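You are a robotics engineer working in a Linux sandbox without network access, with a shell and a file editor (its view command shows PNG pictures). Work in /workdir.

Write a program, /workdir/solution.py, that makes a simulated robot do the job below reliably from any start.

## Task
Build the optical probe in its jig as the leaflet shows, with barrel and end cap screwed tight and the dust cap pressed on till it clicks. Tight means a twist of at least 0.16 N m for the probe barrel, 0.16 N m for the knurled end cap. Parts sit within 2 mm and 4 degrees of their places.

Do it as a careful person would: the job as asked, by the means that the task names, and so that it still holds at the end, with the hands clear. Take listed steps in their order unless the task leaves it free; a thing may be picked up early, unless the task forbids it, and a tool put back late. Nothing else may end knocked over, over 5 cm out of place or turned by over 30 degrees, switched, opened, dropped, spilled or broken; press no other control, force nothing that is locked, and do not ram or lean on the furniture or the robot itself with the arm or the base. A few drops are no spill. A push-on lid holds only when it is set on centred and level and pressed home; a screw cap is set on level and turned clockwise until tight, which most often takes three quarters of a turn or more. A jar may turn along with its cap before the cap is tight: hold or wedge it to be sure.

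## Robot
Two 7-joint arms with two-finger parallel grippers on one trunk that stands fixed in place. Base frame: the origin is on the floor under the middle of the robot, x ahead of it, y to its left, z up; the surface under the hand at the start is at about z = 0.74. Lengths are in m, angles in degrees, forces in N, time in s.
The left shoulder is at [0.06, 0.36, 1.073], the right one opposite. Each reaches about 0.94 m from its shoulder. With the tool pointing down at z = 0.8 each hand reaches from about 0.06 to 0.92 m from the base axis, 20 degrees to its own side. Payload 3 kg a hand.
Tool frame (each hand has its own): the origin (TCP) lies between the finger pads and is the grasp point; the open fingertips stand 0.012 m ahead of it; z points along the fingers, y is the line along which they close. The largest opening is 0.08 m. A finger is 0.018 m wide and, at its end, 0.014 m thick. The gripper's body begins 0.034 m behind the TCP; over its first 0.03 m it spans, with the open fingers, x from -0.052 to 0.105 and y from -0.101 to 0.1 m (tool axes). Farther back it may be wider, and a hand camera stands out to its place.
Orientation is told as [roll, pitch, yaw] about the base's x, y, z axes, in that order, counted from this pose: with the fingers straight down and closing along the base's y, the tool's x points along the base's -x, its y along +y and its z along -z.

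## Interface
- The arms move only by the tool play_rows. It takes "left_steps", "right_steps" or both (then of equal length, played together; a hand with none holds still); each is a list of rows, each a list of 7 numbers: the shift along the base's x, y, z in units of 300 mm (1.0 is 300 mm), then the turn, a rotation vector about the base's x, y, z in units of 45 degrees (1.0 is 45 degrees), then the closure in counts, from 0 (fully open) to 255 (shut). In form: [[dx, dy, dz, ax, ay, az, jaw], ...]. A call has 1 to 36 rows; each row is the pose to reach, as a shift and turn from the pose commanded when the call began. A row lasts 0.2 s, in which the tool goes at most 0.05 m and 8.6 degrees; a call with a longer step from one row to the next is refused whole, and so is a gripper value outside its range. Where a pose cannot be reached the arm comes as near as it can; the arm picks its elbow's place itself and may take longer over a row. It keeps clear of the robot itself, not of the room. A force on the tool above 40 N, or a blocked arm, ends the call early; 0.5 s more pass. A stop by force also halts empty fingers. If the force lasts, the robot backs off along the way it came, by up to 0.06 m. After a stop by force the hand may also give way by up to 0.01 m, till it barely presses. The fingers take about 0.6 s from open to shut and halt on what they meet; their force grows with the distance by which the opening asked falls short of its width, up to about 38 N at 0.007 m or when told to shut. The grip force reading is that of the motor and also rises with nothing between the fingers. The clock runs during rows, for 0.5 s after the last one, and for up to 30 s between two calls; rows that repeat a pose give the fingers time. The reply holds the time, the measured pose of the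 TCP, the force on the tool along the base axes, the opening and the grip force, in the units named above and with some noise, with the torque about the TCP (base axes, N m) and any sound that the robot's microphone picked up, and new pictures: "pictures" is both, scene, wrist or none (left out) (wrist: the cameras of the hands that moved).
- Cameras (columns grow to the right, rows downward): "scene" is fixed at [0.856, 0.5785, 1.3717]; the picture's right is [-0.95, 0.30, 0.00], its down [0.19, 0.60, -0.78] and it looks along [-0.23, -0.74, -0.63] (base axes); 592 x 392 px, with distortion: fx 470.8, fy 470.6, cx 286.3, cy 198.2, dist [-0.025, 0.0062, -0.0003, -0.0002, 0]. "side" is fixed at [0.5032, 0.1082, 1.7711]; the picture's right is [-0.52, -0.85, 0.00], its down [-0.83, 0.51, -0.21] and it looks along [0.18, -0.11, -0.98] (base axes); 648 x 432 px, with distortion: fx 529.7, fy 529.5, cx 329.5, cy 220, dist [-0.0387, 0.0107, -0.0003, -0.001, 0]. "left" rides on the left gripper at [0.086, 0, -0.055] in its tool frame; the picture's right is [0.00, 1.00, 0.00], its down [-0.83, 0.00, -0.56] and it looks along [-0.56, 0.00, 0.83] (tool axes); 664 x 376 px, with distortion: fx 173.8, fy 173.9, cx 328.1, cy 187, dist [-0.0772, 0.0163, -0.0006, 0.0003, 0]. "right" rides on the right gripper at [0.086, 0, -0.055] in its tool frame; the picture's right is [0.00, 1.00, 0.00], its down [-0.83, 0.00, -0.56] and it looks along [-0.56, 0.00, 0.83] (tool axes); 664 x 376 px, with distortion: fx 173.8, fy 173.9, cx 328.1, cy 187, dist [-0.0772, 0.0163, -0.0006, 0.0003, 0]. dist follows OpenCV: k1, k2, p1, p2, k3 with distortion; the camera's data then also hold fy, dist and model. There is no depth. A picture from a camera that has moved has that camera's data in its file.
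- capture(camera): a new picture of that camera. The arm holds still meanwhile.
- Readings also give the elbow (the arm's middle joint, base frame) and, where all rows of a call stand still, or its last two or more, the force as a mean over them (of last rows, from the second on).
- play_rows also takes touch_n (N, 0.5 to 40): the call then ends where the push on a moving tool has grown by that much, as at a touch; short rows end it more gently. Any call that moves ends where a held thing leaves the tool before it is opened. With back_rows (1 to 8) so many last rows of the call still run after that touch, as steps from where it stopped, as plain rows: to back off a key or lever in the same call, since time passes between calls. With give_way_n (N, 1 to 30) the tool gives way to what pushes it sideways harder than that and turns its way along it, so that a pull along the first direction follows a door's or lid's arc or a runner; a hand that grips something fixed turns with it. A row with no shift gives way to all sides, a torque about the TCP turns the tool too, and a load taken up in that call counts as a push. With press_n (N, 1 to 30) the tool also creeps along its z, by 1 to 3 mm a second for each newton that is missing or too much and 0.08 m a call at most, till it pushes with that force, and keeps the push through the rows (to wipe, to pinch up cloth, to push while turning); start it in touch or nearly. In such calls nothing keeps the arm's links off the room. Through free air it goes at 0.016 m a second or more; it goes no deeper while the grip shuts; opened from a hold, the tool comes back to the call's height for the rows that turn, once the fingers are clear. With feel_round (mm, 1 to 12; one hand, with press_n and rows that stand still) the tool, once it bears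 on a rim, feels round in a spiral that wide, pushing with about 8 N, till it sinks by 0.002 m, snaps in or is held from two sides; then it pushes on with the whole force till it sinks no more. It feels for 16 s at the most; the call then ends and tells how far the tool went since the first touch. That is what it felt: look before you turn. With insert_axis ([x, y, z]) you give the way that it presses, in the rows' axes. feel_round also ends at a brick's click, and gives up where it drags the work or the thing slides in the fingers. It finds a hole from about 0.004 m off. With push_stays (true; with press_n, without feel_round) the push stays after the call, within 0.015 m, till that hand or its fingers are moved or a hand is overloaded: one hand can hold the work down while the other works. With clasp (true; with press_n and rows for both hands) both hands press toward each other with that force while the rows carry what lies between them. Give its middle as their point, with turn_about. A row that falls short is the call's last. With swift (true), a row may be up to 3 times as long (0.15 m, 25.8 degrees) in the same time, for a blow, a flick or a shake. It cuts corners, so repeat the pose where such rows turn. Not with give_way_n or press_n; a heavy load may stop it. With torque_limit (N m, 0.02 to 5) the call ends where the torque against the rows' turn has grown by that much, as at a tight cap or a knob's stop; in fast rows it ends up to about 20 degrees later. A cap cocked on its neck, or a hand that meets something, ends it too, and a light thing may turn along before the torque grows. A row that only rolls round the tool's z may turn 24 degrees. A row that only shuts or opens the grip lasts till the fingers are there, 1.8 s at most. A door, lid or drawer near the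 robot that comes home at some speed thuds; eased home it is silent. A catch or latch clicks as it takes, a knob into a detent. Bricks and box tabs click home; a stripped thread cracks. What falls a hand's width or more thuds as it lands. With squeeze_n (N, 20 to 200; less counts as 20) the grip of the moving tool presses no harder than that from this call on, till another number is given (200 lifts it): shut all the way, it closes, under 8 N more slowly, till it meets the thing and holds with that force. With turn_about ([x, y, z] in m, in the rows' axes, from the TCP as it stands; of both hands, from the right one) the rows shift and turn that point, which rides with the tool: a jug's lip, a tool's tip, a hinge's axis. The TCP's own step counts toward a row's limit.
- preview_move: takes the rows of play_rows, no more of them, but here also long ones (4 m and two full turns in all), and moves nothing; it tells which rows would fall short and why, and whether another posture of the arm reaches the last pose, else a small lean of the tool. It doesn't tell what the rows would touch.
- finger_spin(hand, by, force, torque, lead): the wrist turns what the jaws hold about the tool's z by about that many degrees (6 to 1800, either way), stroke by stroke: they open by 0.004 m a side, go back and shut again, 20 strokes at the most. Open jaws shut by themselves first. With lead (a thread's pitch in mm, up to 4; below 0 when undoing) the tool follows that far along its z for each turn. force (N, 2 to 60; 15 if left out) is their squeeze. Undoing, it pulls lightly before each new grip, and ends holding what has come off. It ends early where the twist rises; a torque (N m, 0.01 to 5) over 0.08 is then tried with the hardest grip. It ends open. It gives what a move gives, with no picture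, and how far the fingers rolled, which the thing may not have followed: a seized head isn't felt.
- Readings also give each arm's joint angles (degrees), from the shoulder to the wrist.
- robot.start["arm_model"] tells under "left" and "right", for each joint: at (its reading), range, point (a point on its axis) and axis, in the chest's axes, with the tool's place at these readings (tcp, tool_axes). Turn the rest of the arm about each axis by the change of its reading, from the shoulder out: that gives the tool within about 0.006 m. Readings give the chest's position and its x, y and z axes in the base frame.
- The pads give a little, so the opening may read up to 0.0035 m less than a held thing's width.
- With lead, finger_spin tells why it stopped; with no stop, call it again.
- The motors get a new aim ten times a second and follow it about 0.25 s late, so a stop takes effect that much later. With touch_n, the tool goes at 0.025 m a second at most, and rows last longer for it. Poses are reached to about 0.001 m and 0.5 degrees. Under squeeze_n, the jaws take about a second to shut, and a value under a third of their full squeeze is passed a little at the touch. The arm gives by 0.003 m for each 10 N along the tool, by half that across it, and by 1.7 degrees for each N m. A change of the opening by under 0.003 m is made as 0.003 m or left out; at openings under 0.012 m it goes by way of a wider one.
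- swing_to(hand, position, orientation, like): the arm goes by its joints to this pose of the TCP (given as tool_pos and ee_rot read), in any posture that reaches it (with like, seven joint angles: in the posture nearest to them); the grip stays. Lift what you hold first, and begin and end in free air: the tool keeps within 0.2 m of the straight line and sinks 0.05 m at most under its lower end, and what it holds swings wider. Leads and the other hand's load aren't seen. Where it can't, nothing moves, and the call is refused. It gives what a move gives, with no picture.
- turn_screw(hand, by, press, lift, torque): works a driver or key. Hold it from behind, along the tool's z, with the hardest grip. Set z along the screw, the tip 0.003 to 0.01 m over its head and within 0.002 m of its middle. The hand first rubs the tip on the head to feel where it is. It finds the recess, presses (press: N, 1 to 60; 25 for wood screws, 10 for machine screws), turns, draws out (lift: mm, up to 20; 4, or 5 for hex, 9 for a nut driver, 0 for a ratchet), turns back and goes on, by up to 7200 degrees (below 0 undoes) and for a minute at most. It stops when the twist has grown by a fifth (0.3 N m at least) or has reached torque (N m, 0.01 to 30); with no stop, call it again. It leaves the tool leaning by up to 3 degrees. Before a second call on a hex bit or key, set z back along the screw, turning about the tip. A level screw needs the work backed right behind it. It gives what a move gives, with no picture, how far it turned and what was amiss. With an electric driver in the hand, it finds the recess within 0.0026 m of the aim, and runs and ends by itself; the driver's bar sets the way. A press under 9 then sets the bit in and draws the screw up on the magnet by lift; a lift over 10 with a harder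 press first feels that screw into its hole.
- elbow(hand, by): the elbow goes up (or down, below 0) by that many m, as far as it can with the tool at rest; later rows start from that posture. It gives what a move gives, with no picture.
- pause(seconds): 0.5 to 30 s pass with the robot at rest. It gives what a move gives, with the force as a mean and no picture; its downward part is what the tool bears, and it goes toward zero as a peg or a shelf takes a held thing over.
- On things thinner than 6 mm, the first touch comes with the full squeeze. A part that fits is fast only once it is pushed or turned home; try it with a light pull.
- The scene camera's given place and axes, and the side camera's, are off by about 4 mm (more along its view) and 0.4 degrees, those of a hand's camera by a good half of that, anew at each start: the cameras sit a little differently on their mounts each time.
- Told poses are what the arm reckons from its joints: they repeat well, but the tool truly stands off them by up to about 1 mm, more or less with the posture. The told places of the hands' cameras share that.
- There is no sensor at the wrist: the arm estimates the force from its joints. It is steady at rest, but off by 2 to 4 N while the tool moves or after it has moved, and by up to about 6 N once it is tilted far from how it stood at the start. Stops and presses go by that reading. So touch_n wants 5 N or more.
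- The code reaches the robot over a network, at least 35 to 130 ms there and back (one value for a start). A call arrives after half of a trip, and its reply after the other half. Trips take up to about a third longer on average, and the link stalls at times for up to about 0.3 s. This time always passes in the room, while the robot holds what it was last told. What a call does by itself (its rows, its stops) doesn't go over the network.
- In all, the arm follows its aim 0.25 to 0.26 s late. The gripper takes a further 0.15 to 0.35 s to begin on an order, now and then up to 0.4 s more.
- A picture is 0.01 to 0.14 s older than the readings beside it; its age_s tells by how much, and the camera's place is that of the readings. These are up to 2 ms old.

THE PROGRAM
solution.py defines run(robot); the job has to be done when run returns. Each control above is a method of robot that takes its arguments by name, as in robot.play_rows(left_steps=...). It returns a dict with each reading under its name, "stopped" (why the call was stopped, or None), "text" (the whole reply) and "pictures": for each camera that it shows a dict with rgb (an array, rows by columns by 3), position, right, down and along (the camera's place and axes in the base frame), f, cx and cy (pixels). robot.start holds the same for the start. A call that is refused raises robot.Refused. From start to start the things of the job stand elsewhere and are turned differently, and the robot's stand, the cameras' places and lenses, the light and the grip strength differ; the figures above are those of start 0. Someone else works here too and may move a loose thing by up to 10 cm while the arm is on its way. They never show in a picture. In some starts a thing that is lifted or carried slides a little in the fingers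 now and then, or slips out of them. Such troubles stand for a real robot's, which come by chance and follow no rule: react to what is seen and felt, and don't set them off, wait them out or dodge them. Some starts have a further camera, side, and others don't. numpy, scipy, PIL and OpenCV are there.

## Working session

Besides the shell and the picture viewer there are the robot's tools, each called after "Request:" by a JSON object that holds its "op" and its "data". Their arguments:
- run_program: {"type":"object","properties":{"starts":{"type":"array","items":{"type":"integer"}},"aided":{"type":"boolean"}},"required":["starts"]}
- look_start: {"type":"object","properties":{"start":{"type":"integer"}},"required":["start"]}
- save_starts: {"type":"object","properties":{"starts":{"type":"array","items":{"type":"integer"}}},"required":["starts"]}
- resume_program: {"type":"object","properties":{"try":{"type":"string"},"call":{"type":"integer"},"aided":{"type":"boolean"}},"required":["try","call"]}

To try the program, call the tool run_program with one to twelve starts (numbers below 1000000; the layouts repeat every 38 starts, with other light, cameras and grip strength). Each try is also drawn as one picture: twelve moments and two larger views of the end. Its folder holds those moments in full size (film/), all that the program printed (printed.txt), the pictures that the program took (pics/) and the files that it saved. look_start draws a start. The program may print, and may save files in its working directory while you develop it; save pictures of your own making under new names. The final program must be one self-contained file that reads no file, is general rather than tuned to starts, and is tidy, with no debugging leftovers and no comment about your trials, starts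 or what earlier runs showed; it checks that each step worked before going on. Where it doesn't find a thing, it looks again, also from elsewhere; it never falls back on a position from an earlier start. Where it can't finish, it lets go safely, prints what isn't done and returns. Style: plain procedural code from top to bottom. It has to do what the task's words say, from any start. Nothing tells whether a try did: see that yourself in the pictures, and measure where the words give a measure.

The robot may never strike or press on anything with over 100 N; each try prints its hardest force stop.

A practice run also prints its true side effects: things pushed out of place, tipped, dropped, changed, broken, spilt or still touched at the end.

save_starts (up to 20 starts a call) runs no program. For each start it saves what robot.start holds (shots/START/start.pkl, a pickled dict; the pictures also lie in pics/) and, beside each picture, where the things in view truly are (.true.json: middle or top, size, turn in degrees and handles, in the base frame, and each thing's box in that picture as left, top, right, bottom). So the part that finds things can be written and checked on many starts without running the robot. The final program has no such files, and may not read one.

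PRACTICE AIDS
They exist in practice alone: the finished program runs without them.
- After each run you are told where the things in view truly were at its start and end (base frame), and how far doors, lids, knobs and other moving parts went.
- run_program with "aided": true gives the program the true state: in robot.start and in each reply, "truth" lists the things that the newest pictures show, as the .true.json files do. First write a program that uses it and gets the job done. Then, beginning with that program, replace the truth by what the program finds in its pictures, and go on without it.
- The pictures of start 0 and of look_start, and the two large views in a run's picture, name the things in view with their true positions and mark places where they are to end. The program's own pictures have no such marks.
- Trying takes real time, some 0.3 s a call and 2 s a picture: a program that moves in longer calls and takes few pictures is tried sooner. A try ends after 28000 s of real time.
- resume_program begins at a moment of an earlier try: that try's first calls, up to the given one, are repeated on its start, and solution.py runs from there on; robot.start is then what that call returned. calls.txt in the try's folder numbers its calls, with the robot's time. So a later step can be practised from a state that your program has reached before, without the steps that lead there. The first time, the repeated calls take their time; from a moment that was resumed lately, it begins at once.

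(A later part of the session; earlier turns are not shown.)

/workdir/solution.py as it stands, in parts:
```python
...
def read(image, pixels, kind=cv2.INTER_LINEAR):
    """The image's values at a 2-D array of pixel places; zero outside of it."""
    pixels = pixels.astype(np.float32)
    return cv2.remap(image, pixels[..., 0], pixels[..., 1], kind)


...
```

View /tmp/a.png

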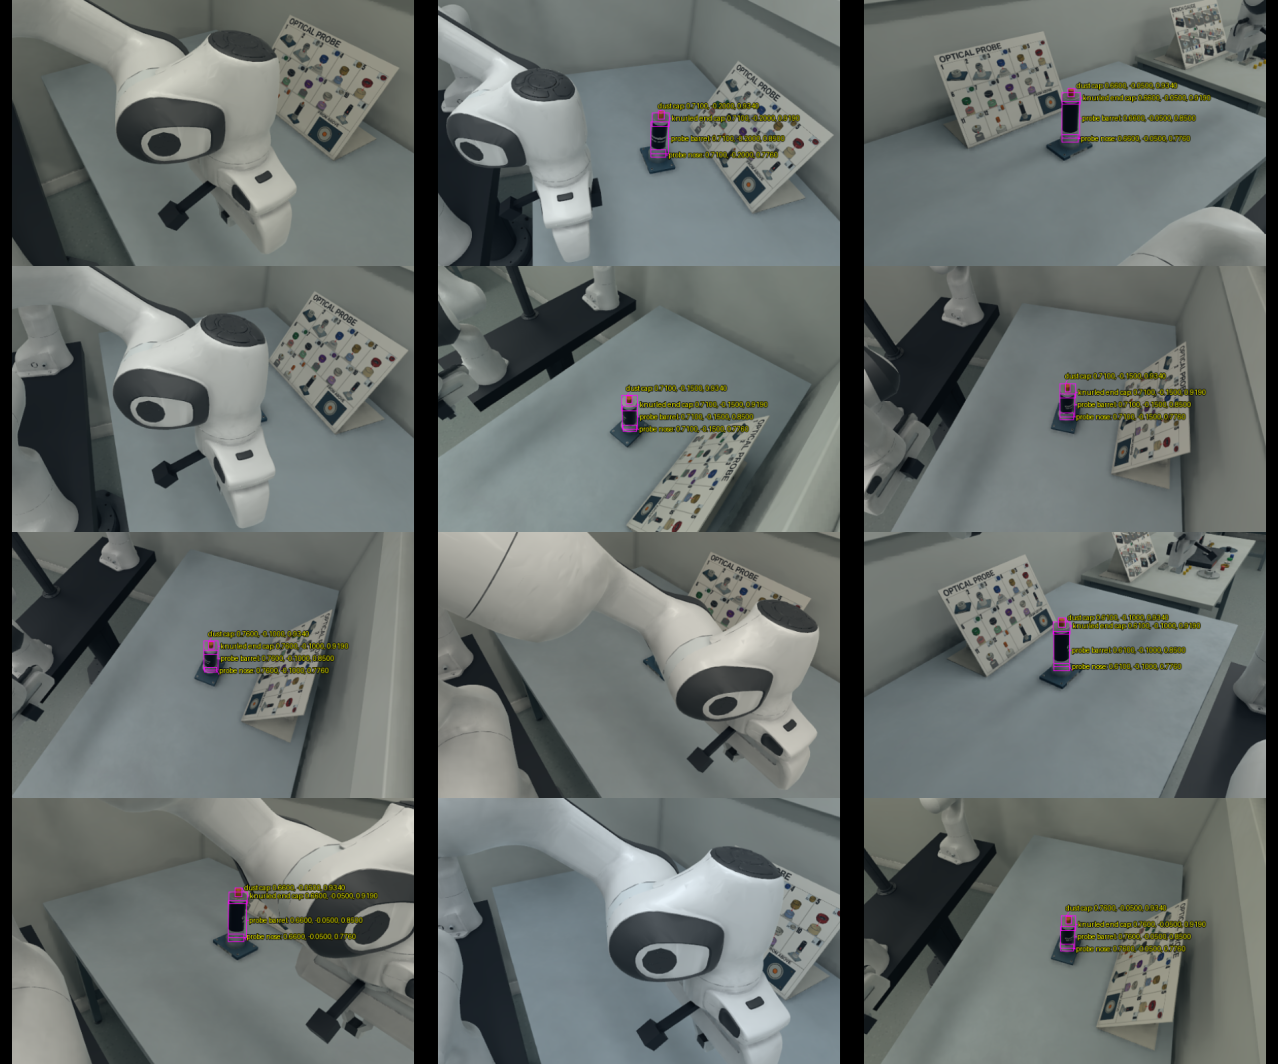

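Request:
{"op": "run_program", "data": {"starts": [1046,1047,1048,1049,1050,1051,1052,1053,1054,1055,1056,1057]}}

```text
start 1046: the program ran to its end; ended at 893 s after 398 calls; force stops 0; side effects: none; picture: runs/052_start1046/film.png
truly, at the start (base frame, m): probe nose middle [0.699, 0.089, 0.764], turned -97.0 degrees; blue lens cell middle [0.727, -0.332, 0.751], turned -9.0 degrees; spacer tube middle [0.641, 0.017, 0.753], turned 60.0 degrees; red aperture stop middle [0.466, -0.323, 0.749], turned 86.0 degrees; green lens cell middle [0.718, -0.187, 0.75], turned 80.0 degrees; black baffle ring middle [0.645, -0.224, 0.749], turned 72.0 degrees; purple filter cell middle [0.654, 0.274, 0.749], turned 43.0 degrees; pressure ring middle [0.439, -0.073, 0.749], turned -54.0 degrees; probe barrel middle [0.551, 0.155, 0.765], turned -80.0 degrees; knurled end cap middle [0.78, -0.41, 0.757], turned 60.0 degrees; dust cap middle [0.74, -0.25, 0.75], turned -117.0 degrees; probe leaflet middle [0.893, -0.108, 0.873], turned -85.0 degrees
truly, at the end (base frame, m): probe nose middle [0.61, -0.1, 0.776], turned -90.0 degrees; spacer tube middle [0.611, -0.101, 0.824], turned 44.0 degrees; green lens cell middle [0.61, -0.101, 0.853], turned 78.0 degrees; black baffle ring middle [0.61, -0.101, 0.867], turned 78.0 degrees; purple filter cell middle [0.61, -0.101, 0.879], turned 50.0 degrees; pressure ring middle [0.611, -0.1, 0.892], turned -61.0 degrees; probe barrel middle [0.61, -0.1, 0.85], turned -46.0 degrees; knurled end cap middle [0.61, -0.1, 0.919], turned 63.0 degrees; dust cap middle [0.61, -0.1, 0.934], turned -81.0 degrees
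The probe is built.

start 1047: the program ran to its end; ended at 1212 s after 540 calls; force stops 0; side effects: none; picture: runs/052_start1047/film.png
truly, at the start (base frame, m): probe nose middle [0.61, 0.018, 0.764], turned 121.0 degrees; blue lens cell middle [0.756, -0.38, 0.751], turned -174.0 degrees; spacer tube middle [0.752, 0.2, 0.753], turned 3.0 degrees; red aperture stop middle [0.442, -0.478, 0.749], turned 61.0 degrees; green lens cell middle [0.368, -0.006, 0.75], turned 131.0 degrees; black baffle ring middle [0.57, -0.337, 0.749], turned -130.0 degrees; purple filter cell middle [0.464, -0.105, 0.749], turned 138.0 degrees; pressure ring middle [0.491, -0.225, 0.749], turned -153.0 degrees; probe barrel middle [0.397, 0.136, 0.765], turned 97.0 degrees; knurled end cap middle [0.736, -0.018, 0.757], turned -11.0 degrees; dust cap middle [0.667, -0.223, 0.75], turned 118.0 degrees; probe leaflet middle [0.901, -0.121, 0.873], turned -87.0 degrees
truly, at the end (base frame, m): probe nose middle [0.61, -0.1, 0.776], turned 90.0 degrees; blue lens cell middle [0.61, -0.1, 0.806], turned -165.0 degrees; spacer tube middle [0.61, -0.1, 0.824], turned 124.0 degrees; green lens cell middle [0.61, -0.1, 0.853], turned 105.0 degrees; black baffle ring middle [0.61, -0.1, 0.867], turned -135.0 degrees; purple filter cell middle [0.61, -0.1, 0.879], turned 135.0 degrees; pressure ring middle [0.61, -0.1, 0.892], turned -153.0 degrees; probe barrel middle [0.61, -0.1, 0.85], turned -28.0 degrees; knurled end cap middle [0.61, -0.1, 0.919], turned -6.0 degrees; dust cap middle [0.61, -0.1, 0.934], turned 135.0 degrees
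While mounting the spacer tube: the spacer tube slipped out of the fingers.
While mounting the red aperture stop: the red aperture stop slipped out of the fingers.
While mounting the green lens cell: the green lens cell slipped out of the fingers.
While mounting the black baffle ring: the black baffle ring slipped out of the fingers.
The probe is built.

start 1048: the program ran to its end; ended at 1066 s after 461 calls; force stops 0; side effects: none; picture: runs/052_start1048/film.png
truly, at the start (base frame, m): probe nose middle [0.565, -0.234, 0.764], turned 119.0 degrees; blue lens cell middle [0.494, -0.064, 0.751], turned -74.0 degrees; spacer tube middle [0.788, -0.038, 0.753], turned 170.0 degrees; red aperture stop middle [0.478, -0.26, 0.749], turned -21.0 degrees; green lens cell middle [0.564, -0.069, 0.75], turned -150.0 degrees; black baffle ring middle [0.601, -0.361, 0.749], turned -93.0 degrees; purple filter cell middle [0.735, 0.223, 0.749], turned -149.0 degrees; pressure ring middle [0.495, -0.147, 0.749], turned 161.0 degrees; probe barrel middle [0.591, 0.115, 0.765], turned 82.0 degrees; knurled end cap middle [0.693, -0.281, 0.757], turned 17.0 degrees; dust cap middle [0.588, -0.012, 0.75], turned -23.0 degrees
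truly, at the end (base frame, m): probe nose middle [0.66, -0.15, 0.776], turned 150.0 degrees; blue lens cell middle [0.661, -0.15, 0.806], turned -92.0 degrees; spacer tube middle [0.661, -0.15, 0.824], turned -137.0 degrees; red aperture stop middle [0.66, -0.15, 0.84], turned -17.0 degrees; green lens cell middle [0.66, -0.15, 0.853], turned -165.0 degrees; black baffle ring middle [0.66, -0.15, 0.867], turned -92.0 degrees; purple filter cell middle [0.66, -0.15, 0.879], turned 151.0 degrees; pressure ring middle [0.66, -0.15, 0.892], turned 164.0 degrees; probe barrel middle [0.66, -0.15, 0.85], turned 64.0 degrees; knurled end cap middle [0.66, -0.15, 0.919], turned 40.0 degrees; dust cap middle [0.66, -0.15, 0.934], turned -26.0 degrees
While mounting the purple filter cell: the purple filter cell slipped out of the fingers.
While mounting the purple filter cell: the purple filter cell slipped out of the fingers.
The probe is built.

start 1049: the program ran to its end; ended at 983 s after 459 calls; force stops 0; side effects: none; picture: runs/052_start1049/film.png
truly, at the start (base frame, m): probe nose middle [0.568, -0.118, 0.764], turned 103.0 degrees; blue lens cell middle [0.798, -0.037, 0.751], turned 144.0 degrees; spacer tube middle [0.669, 0.029, 0.753], turned -11.0 degrees; red aperture stop middle [0.755, -0.479, 0.749], turned 134.0 degrees; green lens cell middle [0.636, -0.107, 0.75], turned 172.0 degrees; black baffle ring middle [0.694, -0.277, 0.749], turned 23.0 degrees; purple filter cell middle [0.478, -0.141, 0.749], turned 91.0 degrees; pressure ring middle [0.473, -0.206, 0.749], turned -155.0 degrees; probe barrel middle [0.792, 0.091, 0.765], turned -99.0 degrees; knurled end cap middle [0.847, -0.234, 0.757], turned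 166.0 degrees; dust cap middle [0.608, -0.029, 0.75], turned 169.0 degrees
truly, at the end (base frame, m): probe nose middle [0.71, -0.15, 0.776], turned 91.0 degrees; blue lens cell middle [0.71, -0.15, 0.806], turned 105.0 degrees; spacer tube middle [0.71, -0.15, 0.824], turned -14.0 degrees; red aperture stop middle [0.71, -0.151, 0.84], turned 130.0 degrees; green lens cell middle [0.71, -0.151, 0.853], turned 164.0 degrees; black baffle ring middle [0.71, -0.15, 0.867], turned 61.0 degrees; purple filter cell middle [0.71, -0.15, 0.879], turned 49.0 degrees; pressure ring middle [0.71, -0.15, 0.892], turned -158.0 degrees; probe barrel middle [0.71, -0.15, 0.85], turned 84.0 degrees; knurled end cap middle [0.71, -0.15, 0.919], turned 152.0 degrees; dust cap middle [0.71, -0.15, 0.934], turned 168.0 degrees
While mounting the probe nose: the hand met something beside the knurled end cap.
The probe is built.

start 1050: the program ran to its end; ended at 914 s after 429 calls; force stops 0; side effects: none; picture: runs/052_start1050/film.png
truly, at the start (base frame, m): probe nose middle [0.446, 0.245, 0.764], turned -5.0 degrees; blue lens cell middle [0.561, -0.138, 0.751], turned 101.0 degrees; spacer tube middle [0.836, 0.216, 0.753], turned -72.0 degrees; red aperture stop middle [0.583, -0.322, 0.749], turned 61.0 degrees; green lens cell middle [0.496, -0.052, 0.75], turned -77.0 degrees; black baffle ring middle [0.663, -0.433, 0.749], turned -22.0 degrees; purple filter cell middle [0.602, 0.102, 0.749], turned 140.0 degrees; pressure ring middle [0.758, -0.174, 0.749], turned 98.0 degrees; probe barrel middle [0.745, 0.073, 0.765], turned 95.0 degrees; knurled end cap middle [0.653, -0.201, 0.757], turned 54.0 degrees; dust cap middle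 [0.447, -0.26, 0.75], turned 174.0 degrees
truly, at the end (base frame, m): probe nose middle [0.66, -0.05, 0.776], turned -30.0 degrees; blue lens cell middle [0.66, -0.05, 0.806], turned 108.0 degrees; spacer tube middle [0.66, -0.05, 0.824], turned -72.0 degrees; red aperture stop middle [0.66, -0.05, 0.84], turned 61.0 degrees; green lens cell middle [0.66, -0.051, 0.853], turned -79.0 degrees; black baffle ring middle [0.66, -0.05, 0.867], turned -13.0 degrees; purple filter cell middle [0.66, -0.051, 0.879], turned 146.0 degrees; pressure ring middle [0.66, -0.051, 0.892], turned 100.0 degrees; probe barrel middle [0.66, -0.05, 0.85], turned 65.0 degrees; knurled end cap middle [0.66, -0.05, 0.919], turned 55.0 degrees; dust cap middle [0.66, -0.05, 0.934], turned 173.0 degrees
While mounting the knurled end cap: the knurled end cap slipped out of the fingers.
The probe is built.

start 1051: the program ran to its end; ended at 867 s after 402 calls; force stops 0; side effects: none; picture: runs/052_start1051/film.png
truly, at the start (base frame, m): probe nose middle [0.722, -0.326, 0.764], turned 32.0 degrees; blue lens cell middle [0.576, -0.358, 0.751], turned 74.0 degrees; spacer tube middle [0.677, -0.01, 0.753], turned -6.0 degrees; red aperture stop middle [0.659, -0.243, 0.749], turned -115.0 degrees; green lens cell middle [0.466, -0.028, 0.75], turned 174.0 degrees; black baffle ring middle [0.788, -0.25, 0.749], turned -23.0 degrees; purple filter cell middle [0.694, 0.072, 0.749], turned 22.0 degrees; pressure ring middle [0.559, -0.58, 0.749], turned -94.0 degrees; probe barrel middle [0.827, 0.143, 0.765], turned -32.0 degrees; knurled end cap middle [0.757, -0.42, 0.757], turned 20.0 degrees; dust cap middle [0.574, -0.258, 0.75], turned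 -174.0 degrees
truly, at the end (base frame, m): probe nose middle [0.71, -0.15, 0.776], turned 31.0 degrees; blue lens cell middle [0.71, -0.15, 0.806], turned 75.0 degrees; spacer tube middle [0.711, -0.15, 0.824], turned -6.0 degrees; red aperture stop middle [0.711, -0.15, 0.84], turned -140.0 degrees; green lens cell middle [0.71, -0.151, 0.853], turned -180.0 degrees; black baffle ring middle [0.71, -0.15, 0.867], turned -16.0 degrees; purple filter cell middle [0.71, -0.15, 0.879], turned 18.0 degrees; pressure ring middle [0.71, -0.15, 0.892], turned -102.0 degrees; probe barrel middle [0.71, -0.15, 0.85], turned 61.0 degrees; knurled end cap middle [0.71, -0.15, 0.919], turned 21.0 degrees; dust cap middle [0.71, -0.15, 0.934], turned -170.0 degrees
The probe is built.

start 1052: the program ran to its end; ended at 851 s after 398 calls; force stops 0; side effects: none; picture: runs/052_start1052/film.png
truly, at the start (base frame, m): probe nose middle [0.571, 0.208, 0.764], turned 105.0 degrees; blue lens cell middle [0.718, -0.335, 0.751], turned -19.0 degrees; spacer tube middle [0.516, -0.059, 0.753], turned -89.0 degrees; red aperture stop middle [0.652, -0.235, 0.749], turned 148.0 degrees; green lens cell middle [0.75, -0.106, 0.75], turned -27.0 degrees; black baffle ring middle [0.478, -0.405, 0.749], turned 81.0 degrees; purple filter cell middle [0.798, 0.002, 0.749], turned -81.0 degrees; pressure ring middle [0.533, -0.143, 0.749], turned -129.0 degrees; probe barrel middle [0.614, 0.063, 0.765], turned 19.0 degrees; knurled end cap middle [0.786, -0.193, 0.757], turned -16.0 degrees; dust cap middle [0.443, -0.146, 0.75], turned -157.0 degrees; probe leaflet middle [0.958, -0.108, 0.873], turned -85.0 degrees
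truly, at the end (base frame, m): probe nose middle [0.66, -0.05, 0.776], turned 90.0 degrees; blue lens cell middle [0.66, -0.05, 0.806], turned -51.0 degrees; spacer tube middle [0.66, -0.05, 0.824], turned -92.0 degrees; red aperture stop middle [0.66, -0.05, 0.84], turned 161.0 degrees; green lens cell middle [0.66, -0.05, 0.853], turned -32.0 degrees; black baffle ring middle [0.66, -0.05, 0.867], turned 76.0 degrees; purple filter cell middle [0.66, -0.05, 0.879], turned -14.0 degrees; pressure ring middle [0.66, -0.05, 0.892], turned -122.0 degrees; probe barrel middle [0.66, -0.05, 0.85], turned 64.0 degrees; knurled end cap middle [0.66, -0.05, 0.919], turned -15.0 degrees; dust cap middle [0.66, -0.05, 0.934], turned -156.0 degrees
The probe is built.

start 1053: the program ran to its end; ended at 991 s after 446 calls; force stops 0; side effects: none; picture: runs/052_start1053/film.png
truly, at the start (base frame, m): probe nose middle [0.537, -0.104, 0.764], turned -101.0 degrees; blue lens cell middle [0.657, -0.373, 0.751], turned -124.0 degrees; spacer tube middle [0.817, 0.197, 0.753], turned 63.0 degrees; red aperture stop middle [0.758, -0.466, 0.749], turned 109.0 degrees; green lens cell middle [0.453, -0.084, 0.75], turned -45.0 degrees; black baffle ring middle [0.511, -0.497, 0.749], turned 146.0 degrees; purple filter cell middle [0.68, -0.034, 0.749], turned -50.0 degrees; pressure ring middle [0.774, -0.111, 0.749], turned 34.0 degrees; probe barrel middle [0.652, 0.056, 0.765], turned -14.0 degrees; knurled end cap middle [0.503, -0.198, 0.757], turned -180.0 degrees; dust cap middle [0.767, -0.178, 0.75], turned -127.0 degrees
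truly, at the end (base frame, m): probe nose middle [0.66, -0.15, 0.776], turned -90.0 degrees; blue lens cell middle [0.661, -0.151, 0.806], turned -124.0 degrees; spacer tube middle [0.661, -0.15, 0.824], turned 64.0 degrees; red aperture stop middle [0.661, -0.15, 0.84], turned 104.0 degrees; green lens cell middle [0.661, -0.15, 0.853], turned -46.0 degrees; purple filter cell middle [0.66, -0.151, 0.879], turned -117.0 degrees; pressure ring middle [0.66, -0.151, 0.892], turned -3.0 degrees; probe barrel middle [0.66, -0.15, 0.85], turned -94.0 degrees; knurled end cap middle [0.66, -0.15, 0.919], turned 174.0 degrees; dust cap middle [0.66, -0.15, 0.934], turned -59.0 degrees
While mounting the purple filter cell: the purple filter cell slipped out of the fingers.
The probe is built.

start 1054: the program ran to its end; ended at 1009 s after 459 calls; force stops 0; side effects: none; picture: runs/052_start1054/film.png
truly, at the start (base frame, m): probe nose middle [0.744, 0.167, 0.764], turned -127.0 degrees; blue lens cell middle [0.532, -0.138, 0.751], turned 13.0 degrees; spacer tube middle [0.51, 0.097, 0.753], turned 34.0 degrees; red aperture stop middle [0.607, -0.203, 0.749], turned -59.0 degrees; green lens cell middle [0.446, -0.061, 0.75], turned -123.0 degrees; black baffle ring middle [0.73, -0.19, 0.749], turned -21.0 degrees; purple filter cell middle [0.615, 0.143, 0.749], turned 0.0 degrees; pressure ring middle [0.742, 0.038, 0.749], turned -71.0 degrees; probe barrel middle [0.584, 0.245, 0.765], turned 147.0 degrees; knurled end cap middle [0.617, -0.132, 0.757], turned 83.0 degrees; dust cap middle [0.707, -0.305, 0.75], turned 175.0 degrees; probe leaflet middle [0.906, -0.025, 0.873], turned -93.0 degrees
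truly, at the end (base frame, m): probe nose middle [0.61, 0.0, 0.776], turned -90.0 degrees; blue lens cell middle [0.61, 0.0, 0.806], turned 19.0 degrees; spacer tube middle [0.61, 0.001, 0.824], turned 36.0 degrees; red aperture stop middle [0.61, 0.0, 0.84], turned -89.0 degrees; green lens cell middle [0.609, 0.0, 0.853], turned -115.0 degrees; black baffle ring middle [0.609, 0.0, 0.867], turned -18.0 degrees; purple filter cell middle [0.609, 0.0, 0.879], turned -58.0 degrees; pressure ring middle [0.61, 0.0, 0.892], turned -49.0 degrees; probe barrel middle [0.61, 0.0, 0.85], turned 88.0 degrees; knurled end cap middle [0.61, 0.0, 0.919], turned 46.0 degrees; dust cap middle [0.61, 0.0, 0.934], turned 170.0 degrees
The probe is built.

start 1055: the program ran to its end; ended at 982 s after 453 calls; force stops 0; side effects: none; picture: runs/052_start1055/film.png
truly, at the start (base frame, m): probe nose middle [0.55, -0.102, 0.764], turned -44.0 degrees; blue lens cell middle [0.547, -0.248, 0.751], turned 61.0 degrees; spacer tube middle [0.722, 0.125, 0.753], turned 112.0 degrees; red aperture stop middle [0.687, -0.323, 0.749], turned 22.0 degrees; green lens cell middle [0.509, 0.259, 0.75], turned -123.0 degrees; black baffle ring middle [0.489, -0.316, 0.749], turned -106.0 degrees; purple filter cell middle [0.445, 0.079, 0.749], turned -9.0 degrees; pressure ring middle [0.785, -0.221, 0.749], turned 57.0 degrees; probe barrel middle [0.731, -0.125, 0.765], turned -87.0 degrees; knurled end cap middle [0.739, -0.483, 0.757], turned -114.0 degrees; dust cap middle [0.816, -0.057, 0.75], turned -4.0 degrees; probe leaflet middle [0.973, -0.1, 0.873], turned -90.0 degrees
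truly, at the end (base frame, m): probe nose middle [0.66, -0.15, 0.776], turned -30.0 degrees; blue lens cell middle [0.661, -0.15, 0.806], turned 61.0 degrees; spacer tube middle [0.66, -0.15, 0.824], turned 120.0 degrees; green lens cell middle [0.66, -0.15, 0.853], turned -117.0 degrees; black baffle ring middle [0.66, -0.15, 0.867], turned -112.0 degrees; purple filter cell middle [0.659, -0.15, 0.879], turned -15.0 degrees; probe barrel middle [0.66, -0.15, 0.85], turned -44.0 degrees; knurled end cap middle [0.66, -0.15, 0.919], turned -118.0 degrees; dust cap middle [0.66, -0.15, 0.934], turned 5.0 degrees
The probe is built.

start 1056: the program ran to its end; ended at 904 s after 401 calls; force stops 0; side effects: none; picture: runs/052_start1056/film.png
truly, at the start (base frame, m): probe nose middle [0.577, 0.163, 0.764], turned 159.0 degrees; blue lens cell middle [0.5, -0.016, 0.751], turned 145.0 degrees; spacer tube middle [0.618, -0.015, 0.753], turned 156.0 degrees; red aperture stop middle [0.498, -0.134, 0.749], turned 60.0 degrees; green lens cell middle [0.775, -0.213, 0.75], turned 152.0 degrees; black baffle ring middle [0.633, -0.478, 0.749], turned -72.0 degrees; purple filter cell middle [0.846, -0.042, 0.749], turned 29.0 degrees; pressure ring middle [0.822, -0.404, 0.749], turned -38.0 degrees; probe barrel middle [0.737, 0.156, 0.765], turned 175.0 degrees; knurled end cap middle [0.627, -0.215, 0.757], turned 95.0 degrees; dust cap middle [0.855, -0.319, 0.75], turned -92.0 degrees
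truly, at the end (base frame, m): probe nose middle [0.71, -0.1, 0.776], turned 150.0 degrees; blue lens cell middle [0.71, -0.1, 0.806], turned 150.0 degrees; spacer tube middle [0.71, -0.1, 0.824], turned 155.0 degrees; red aperture stop middle [0.711, -0.1, 0.84], turned 64.0 degrees; green lens cell middle [0.711, -0.1, 0.853], turned 157.0 degrees; purple filter cell middle [0.71, -0.1, 0.879], turned -81.0 degrees; pressure ring middle [0.71, -0.1, 0.892], turned -34.0 degrees; probe barrel middle [0.71, -0.1, 0.85], turned -46.0 degrees; knurled end cap middle [0.71, -0.1, 0.919], turned 93.0 degrees; dust cap middle [0.71, -0.1, 0.934], turned -34.0 degrees
The probe is built.

start 1057: the program ran to its end; ended at 992 s after 461 calls; force stops 0; side effects: none; picture: runs/052_start1057/film.png
truly, at the start (base frame, m): probe nose middle [0.535, 0.262, 0.764], turned -58.0 degrees; blue lens cell middle [0.73, 0.108, 0.751], turned 108.0 degrees; spacer tube middle [0.76, 0.2, 0.753], turned 154.0 degrees; red aperture stop middle [0.839, -0.097, 0.749], turned 134.0 degrees; green lens cell middle [0.585, -0.054, 0.75], turned -49.0 degrees; black baffle ring middle [0.504, -0.153, 0.749], turned -22.0 degrees; purple filter cell middle [0.62, 0.165, 0.749], turned 58.0 degrees; pressure ring middle [0.577, -0.318, 0.749], turned 130.0 degrees; probe barrel middle [0.82, 0.079, 0.765], turned -78.0 degrees; knurled end cap middle [0.659, -0.218, 0.757], turned -48.0 degrees; dust cap middle [0.573, -0.219, 0.75], turned -116.0 degrees
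truly, at the end (base frame, m): probe nose middle [0.71, -0.05, 0.776], turned -30.0 degrees; blue lens cell middle [0.711, -0.05, 0.806], turned 120.0 degrees; spacer tube middle [0.71, -0.05, 0.824], turned 144.0 degrees; red aperture stop middle [0.71, -0.05, 0.84], turned -166.0 degrees; green lens cell middle [0.71, -0.05, 0.853], turned -47.0 degrees; black baffle ring middle [0.71, -0.05, 0.867], turned -16.0 degrees; purple filter cell middle [0.711, -0.05, 0.879], turned 61.0 degrees; pressure ring middle [0.71, -0.05, 0.892], turned 125.0 degrees; probe barrel middle [0.71, -0.05, 0.85], turned 47.0 degrees; knurled end cap middle [0.71, -0.05, 0.919], turned -44.0 degrees; dust cap middle [0.71, -0.05, 0.934], turned -116.0 degrees
The probe is built.
```

```bash
cd /workdir && python3 - <<'E'
import cv2,glob,os,json,numpy as np
def pics(d): return sorted([f for f in glob.glob(d+'/pics/*.png') if '/000_' not in f],key=lambda f:int(os.path.basename(f).split('_')[0]))
def tile(f):
    im=cv2.resize(cv2.imread(f),(426,241),interpolation=cv2.INTER_AREA); im=(255*(im/255)**0.75).astype(np.uint8)
    cv2.putText(im,f.split('start')[1][:4]+' '+os.path.basename(f),(3,14),0,0.45,(0,255,255),1); return im
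a=pics('runs/052_start1055'); b=pics('runs/052_start1049')
print(len(a),len(b))
sel=a[-17:-11]+b[11:20]
ims=[tile(f) for f in sel]
cv2.imwrite('/tmp/a.png',np.vstack([np.hstack(ims[i:i+3]) for i in range(0,15,3)]))
E
cat runs/05[12]_*/printed.txt | sed -E 's/.*: the .*(slipped|is no|hand met)/\1/' | sort | uniq -c; grep -l slipped runs/05[12]_*/printed.txt | wc -l; cmp solution.py runs/052_start1055/solution.py && echo same
```

```text
67 67
     24 The probe is built.
      1 hand met something beside the knurled end cap.
      1 is no longer where it was.
     20 slipped out of the fingers.
9
same
```

View /tmp/a.png

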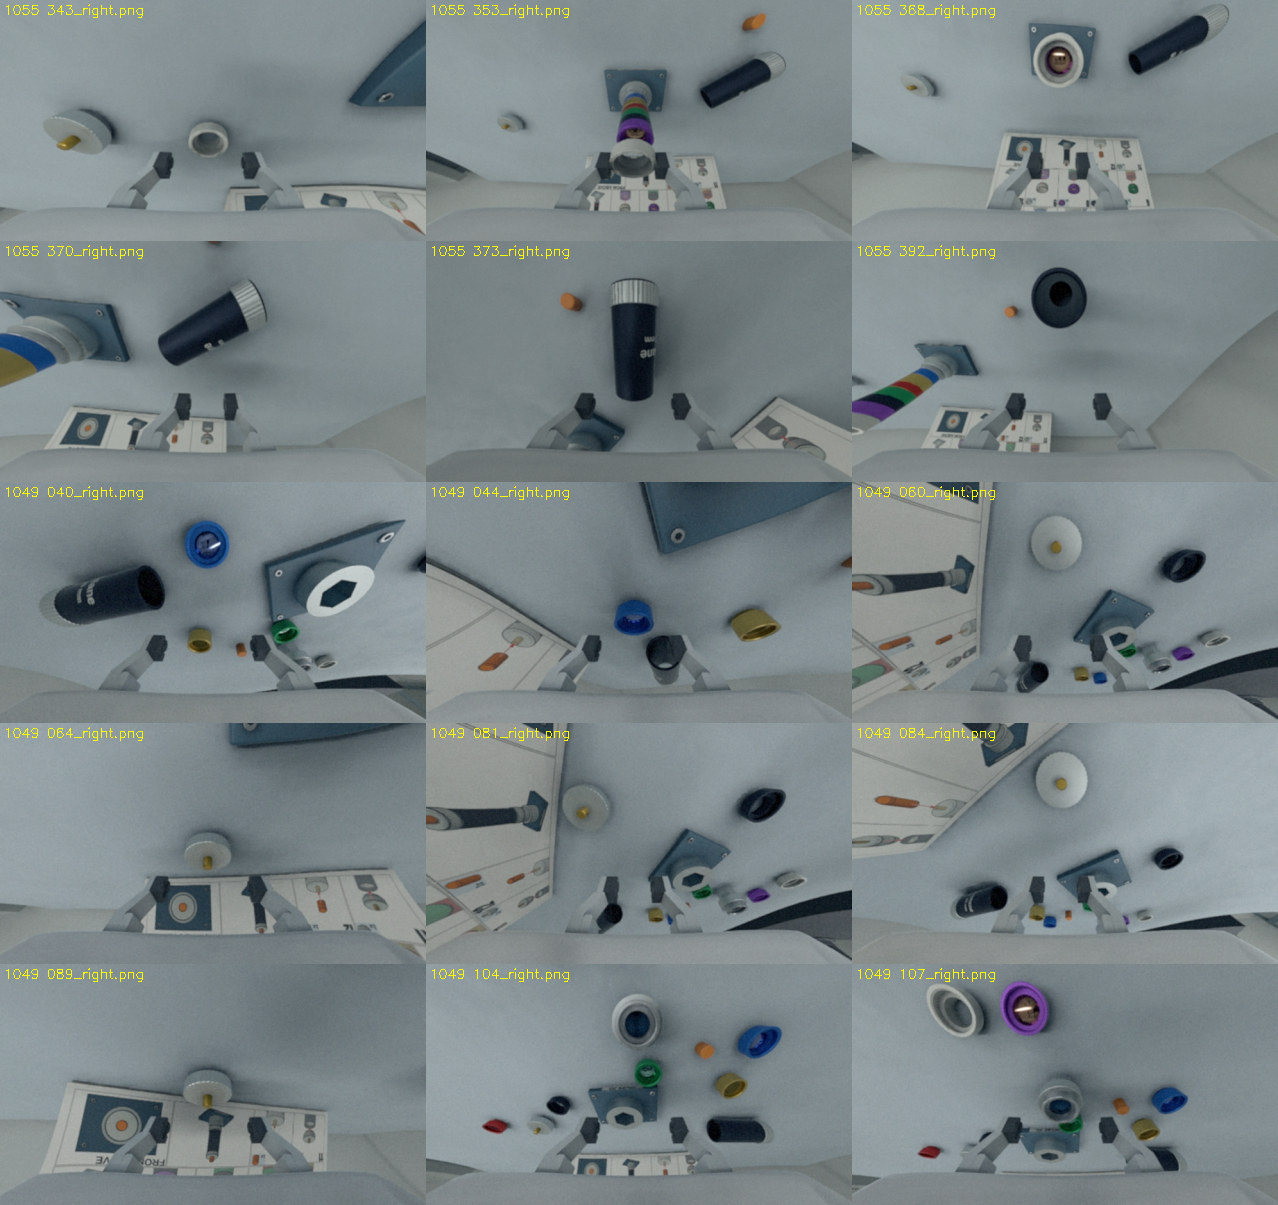

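```bash
cd /workdir && md5sum solution.py runs/052_start1055/solution.py /tmp/final_1.py && python3 -c "import ast;ast.parse(open('solution.py').read());print('parses')" && wc -l solution.py && grep -nE "open\(|pickle|truth|imwrite|np\.load|np\.save" solution.py; ls -d runs/05[12]_* | wc -l; for d in runs/05[12]_*; do echo "$d $(md5sum < $d/solution.py | cut -c1-8) $(tail -n 1 $d/printed.txt)"; done
```

```text
f1b6d0988fbcace4ef8146ff69904e17  solution.py
f1b6d0988fbcace4ef8146ff69904e17  runs/052_start1055/solution.py
f1b6d0988fbcace4ef8146ff69904e17  /tmp/final_1.py
parses
1437 solution.py
24
runs/051_start1034 f1b6d098 The probe is built.
runs/051_start1035 f1b6d098 The probe is built.
runs/051_start1036 f1b6d098 The probe is built.
runs/051_start1037 f1b6d098 The probe is built.
runs/051_start1038 f1b6d098 The probe is built.
runs/051_start1039 f1b6d098 The probe is built.
runs/051_start1040 f1b6d098 The probe is built.
runs/051_start1041 f1b6d098 The probe is built.
runs/051_start1042 f1b6d098 The probe is built.
runs/051_start1043 f1b6d098 The probe is built.
runs/051_start1044 f1b6d098 The probe is built.
runs/051_start1045 f1b6d098 The probe is built.
runs/052_start1046 f1b6d098 The probe is built.
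runs/052_start1047 f1b6d098 The probe is built.
runs/052_start1048 f1b6d098 The probe is built.
runs/052_start1049 f1b6d098 The probe is built.
runs/052_start1050 f1b6d098 The probe is built.
runs/052_start1051 f1b6d098 The probe is built.
runs/052_start1052 f1b6d098 The probe is built.
runs/052_start1053 f1b6d098 The probe is built.
runs/052_start1054 f1b6d098 The probe is built.
runs/052_start1055 f1b6d098 The probe is built.
runs/052_start1056 f1b6d098 The probe is built.
runs/052_start1057 f1b6d098 The probe is built.
```

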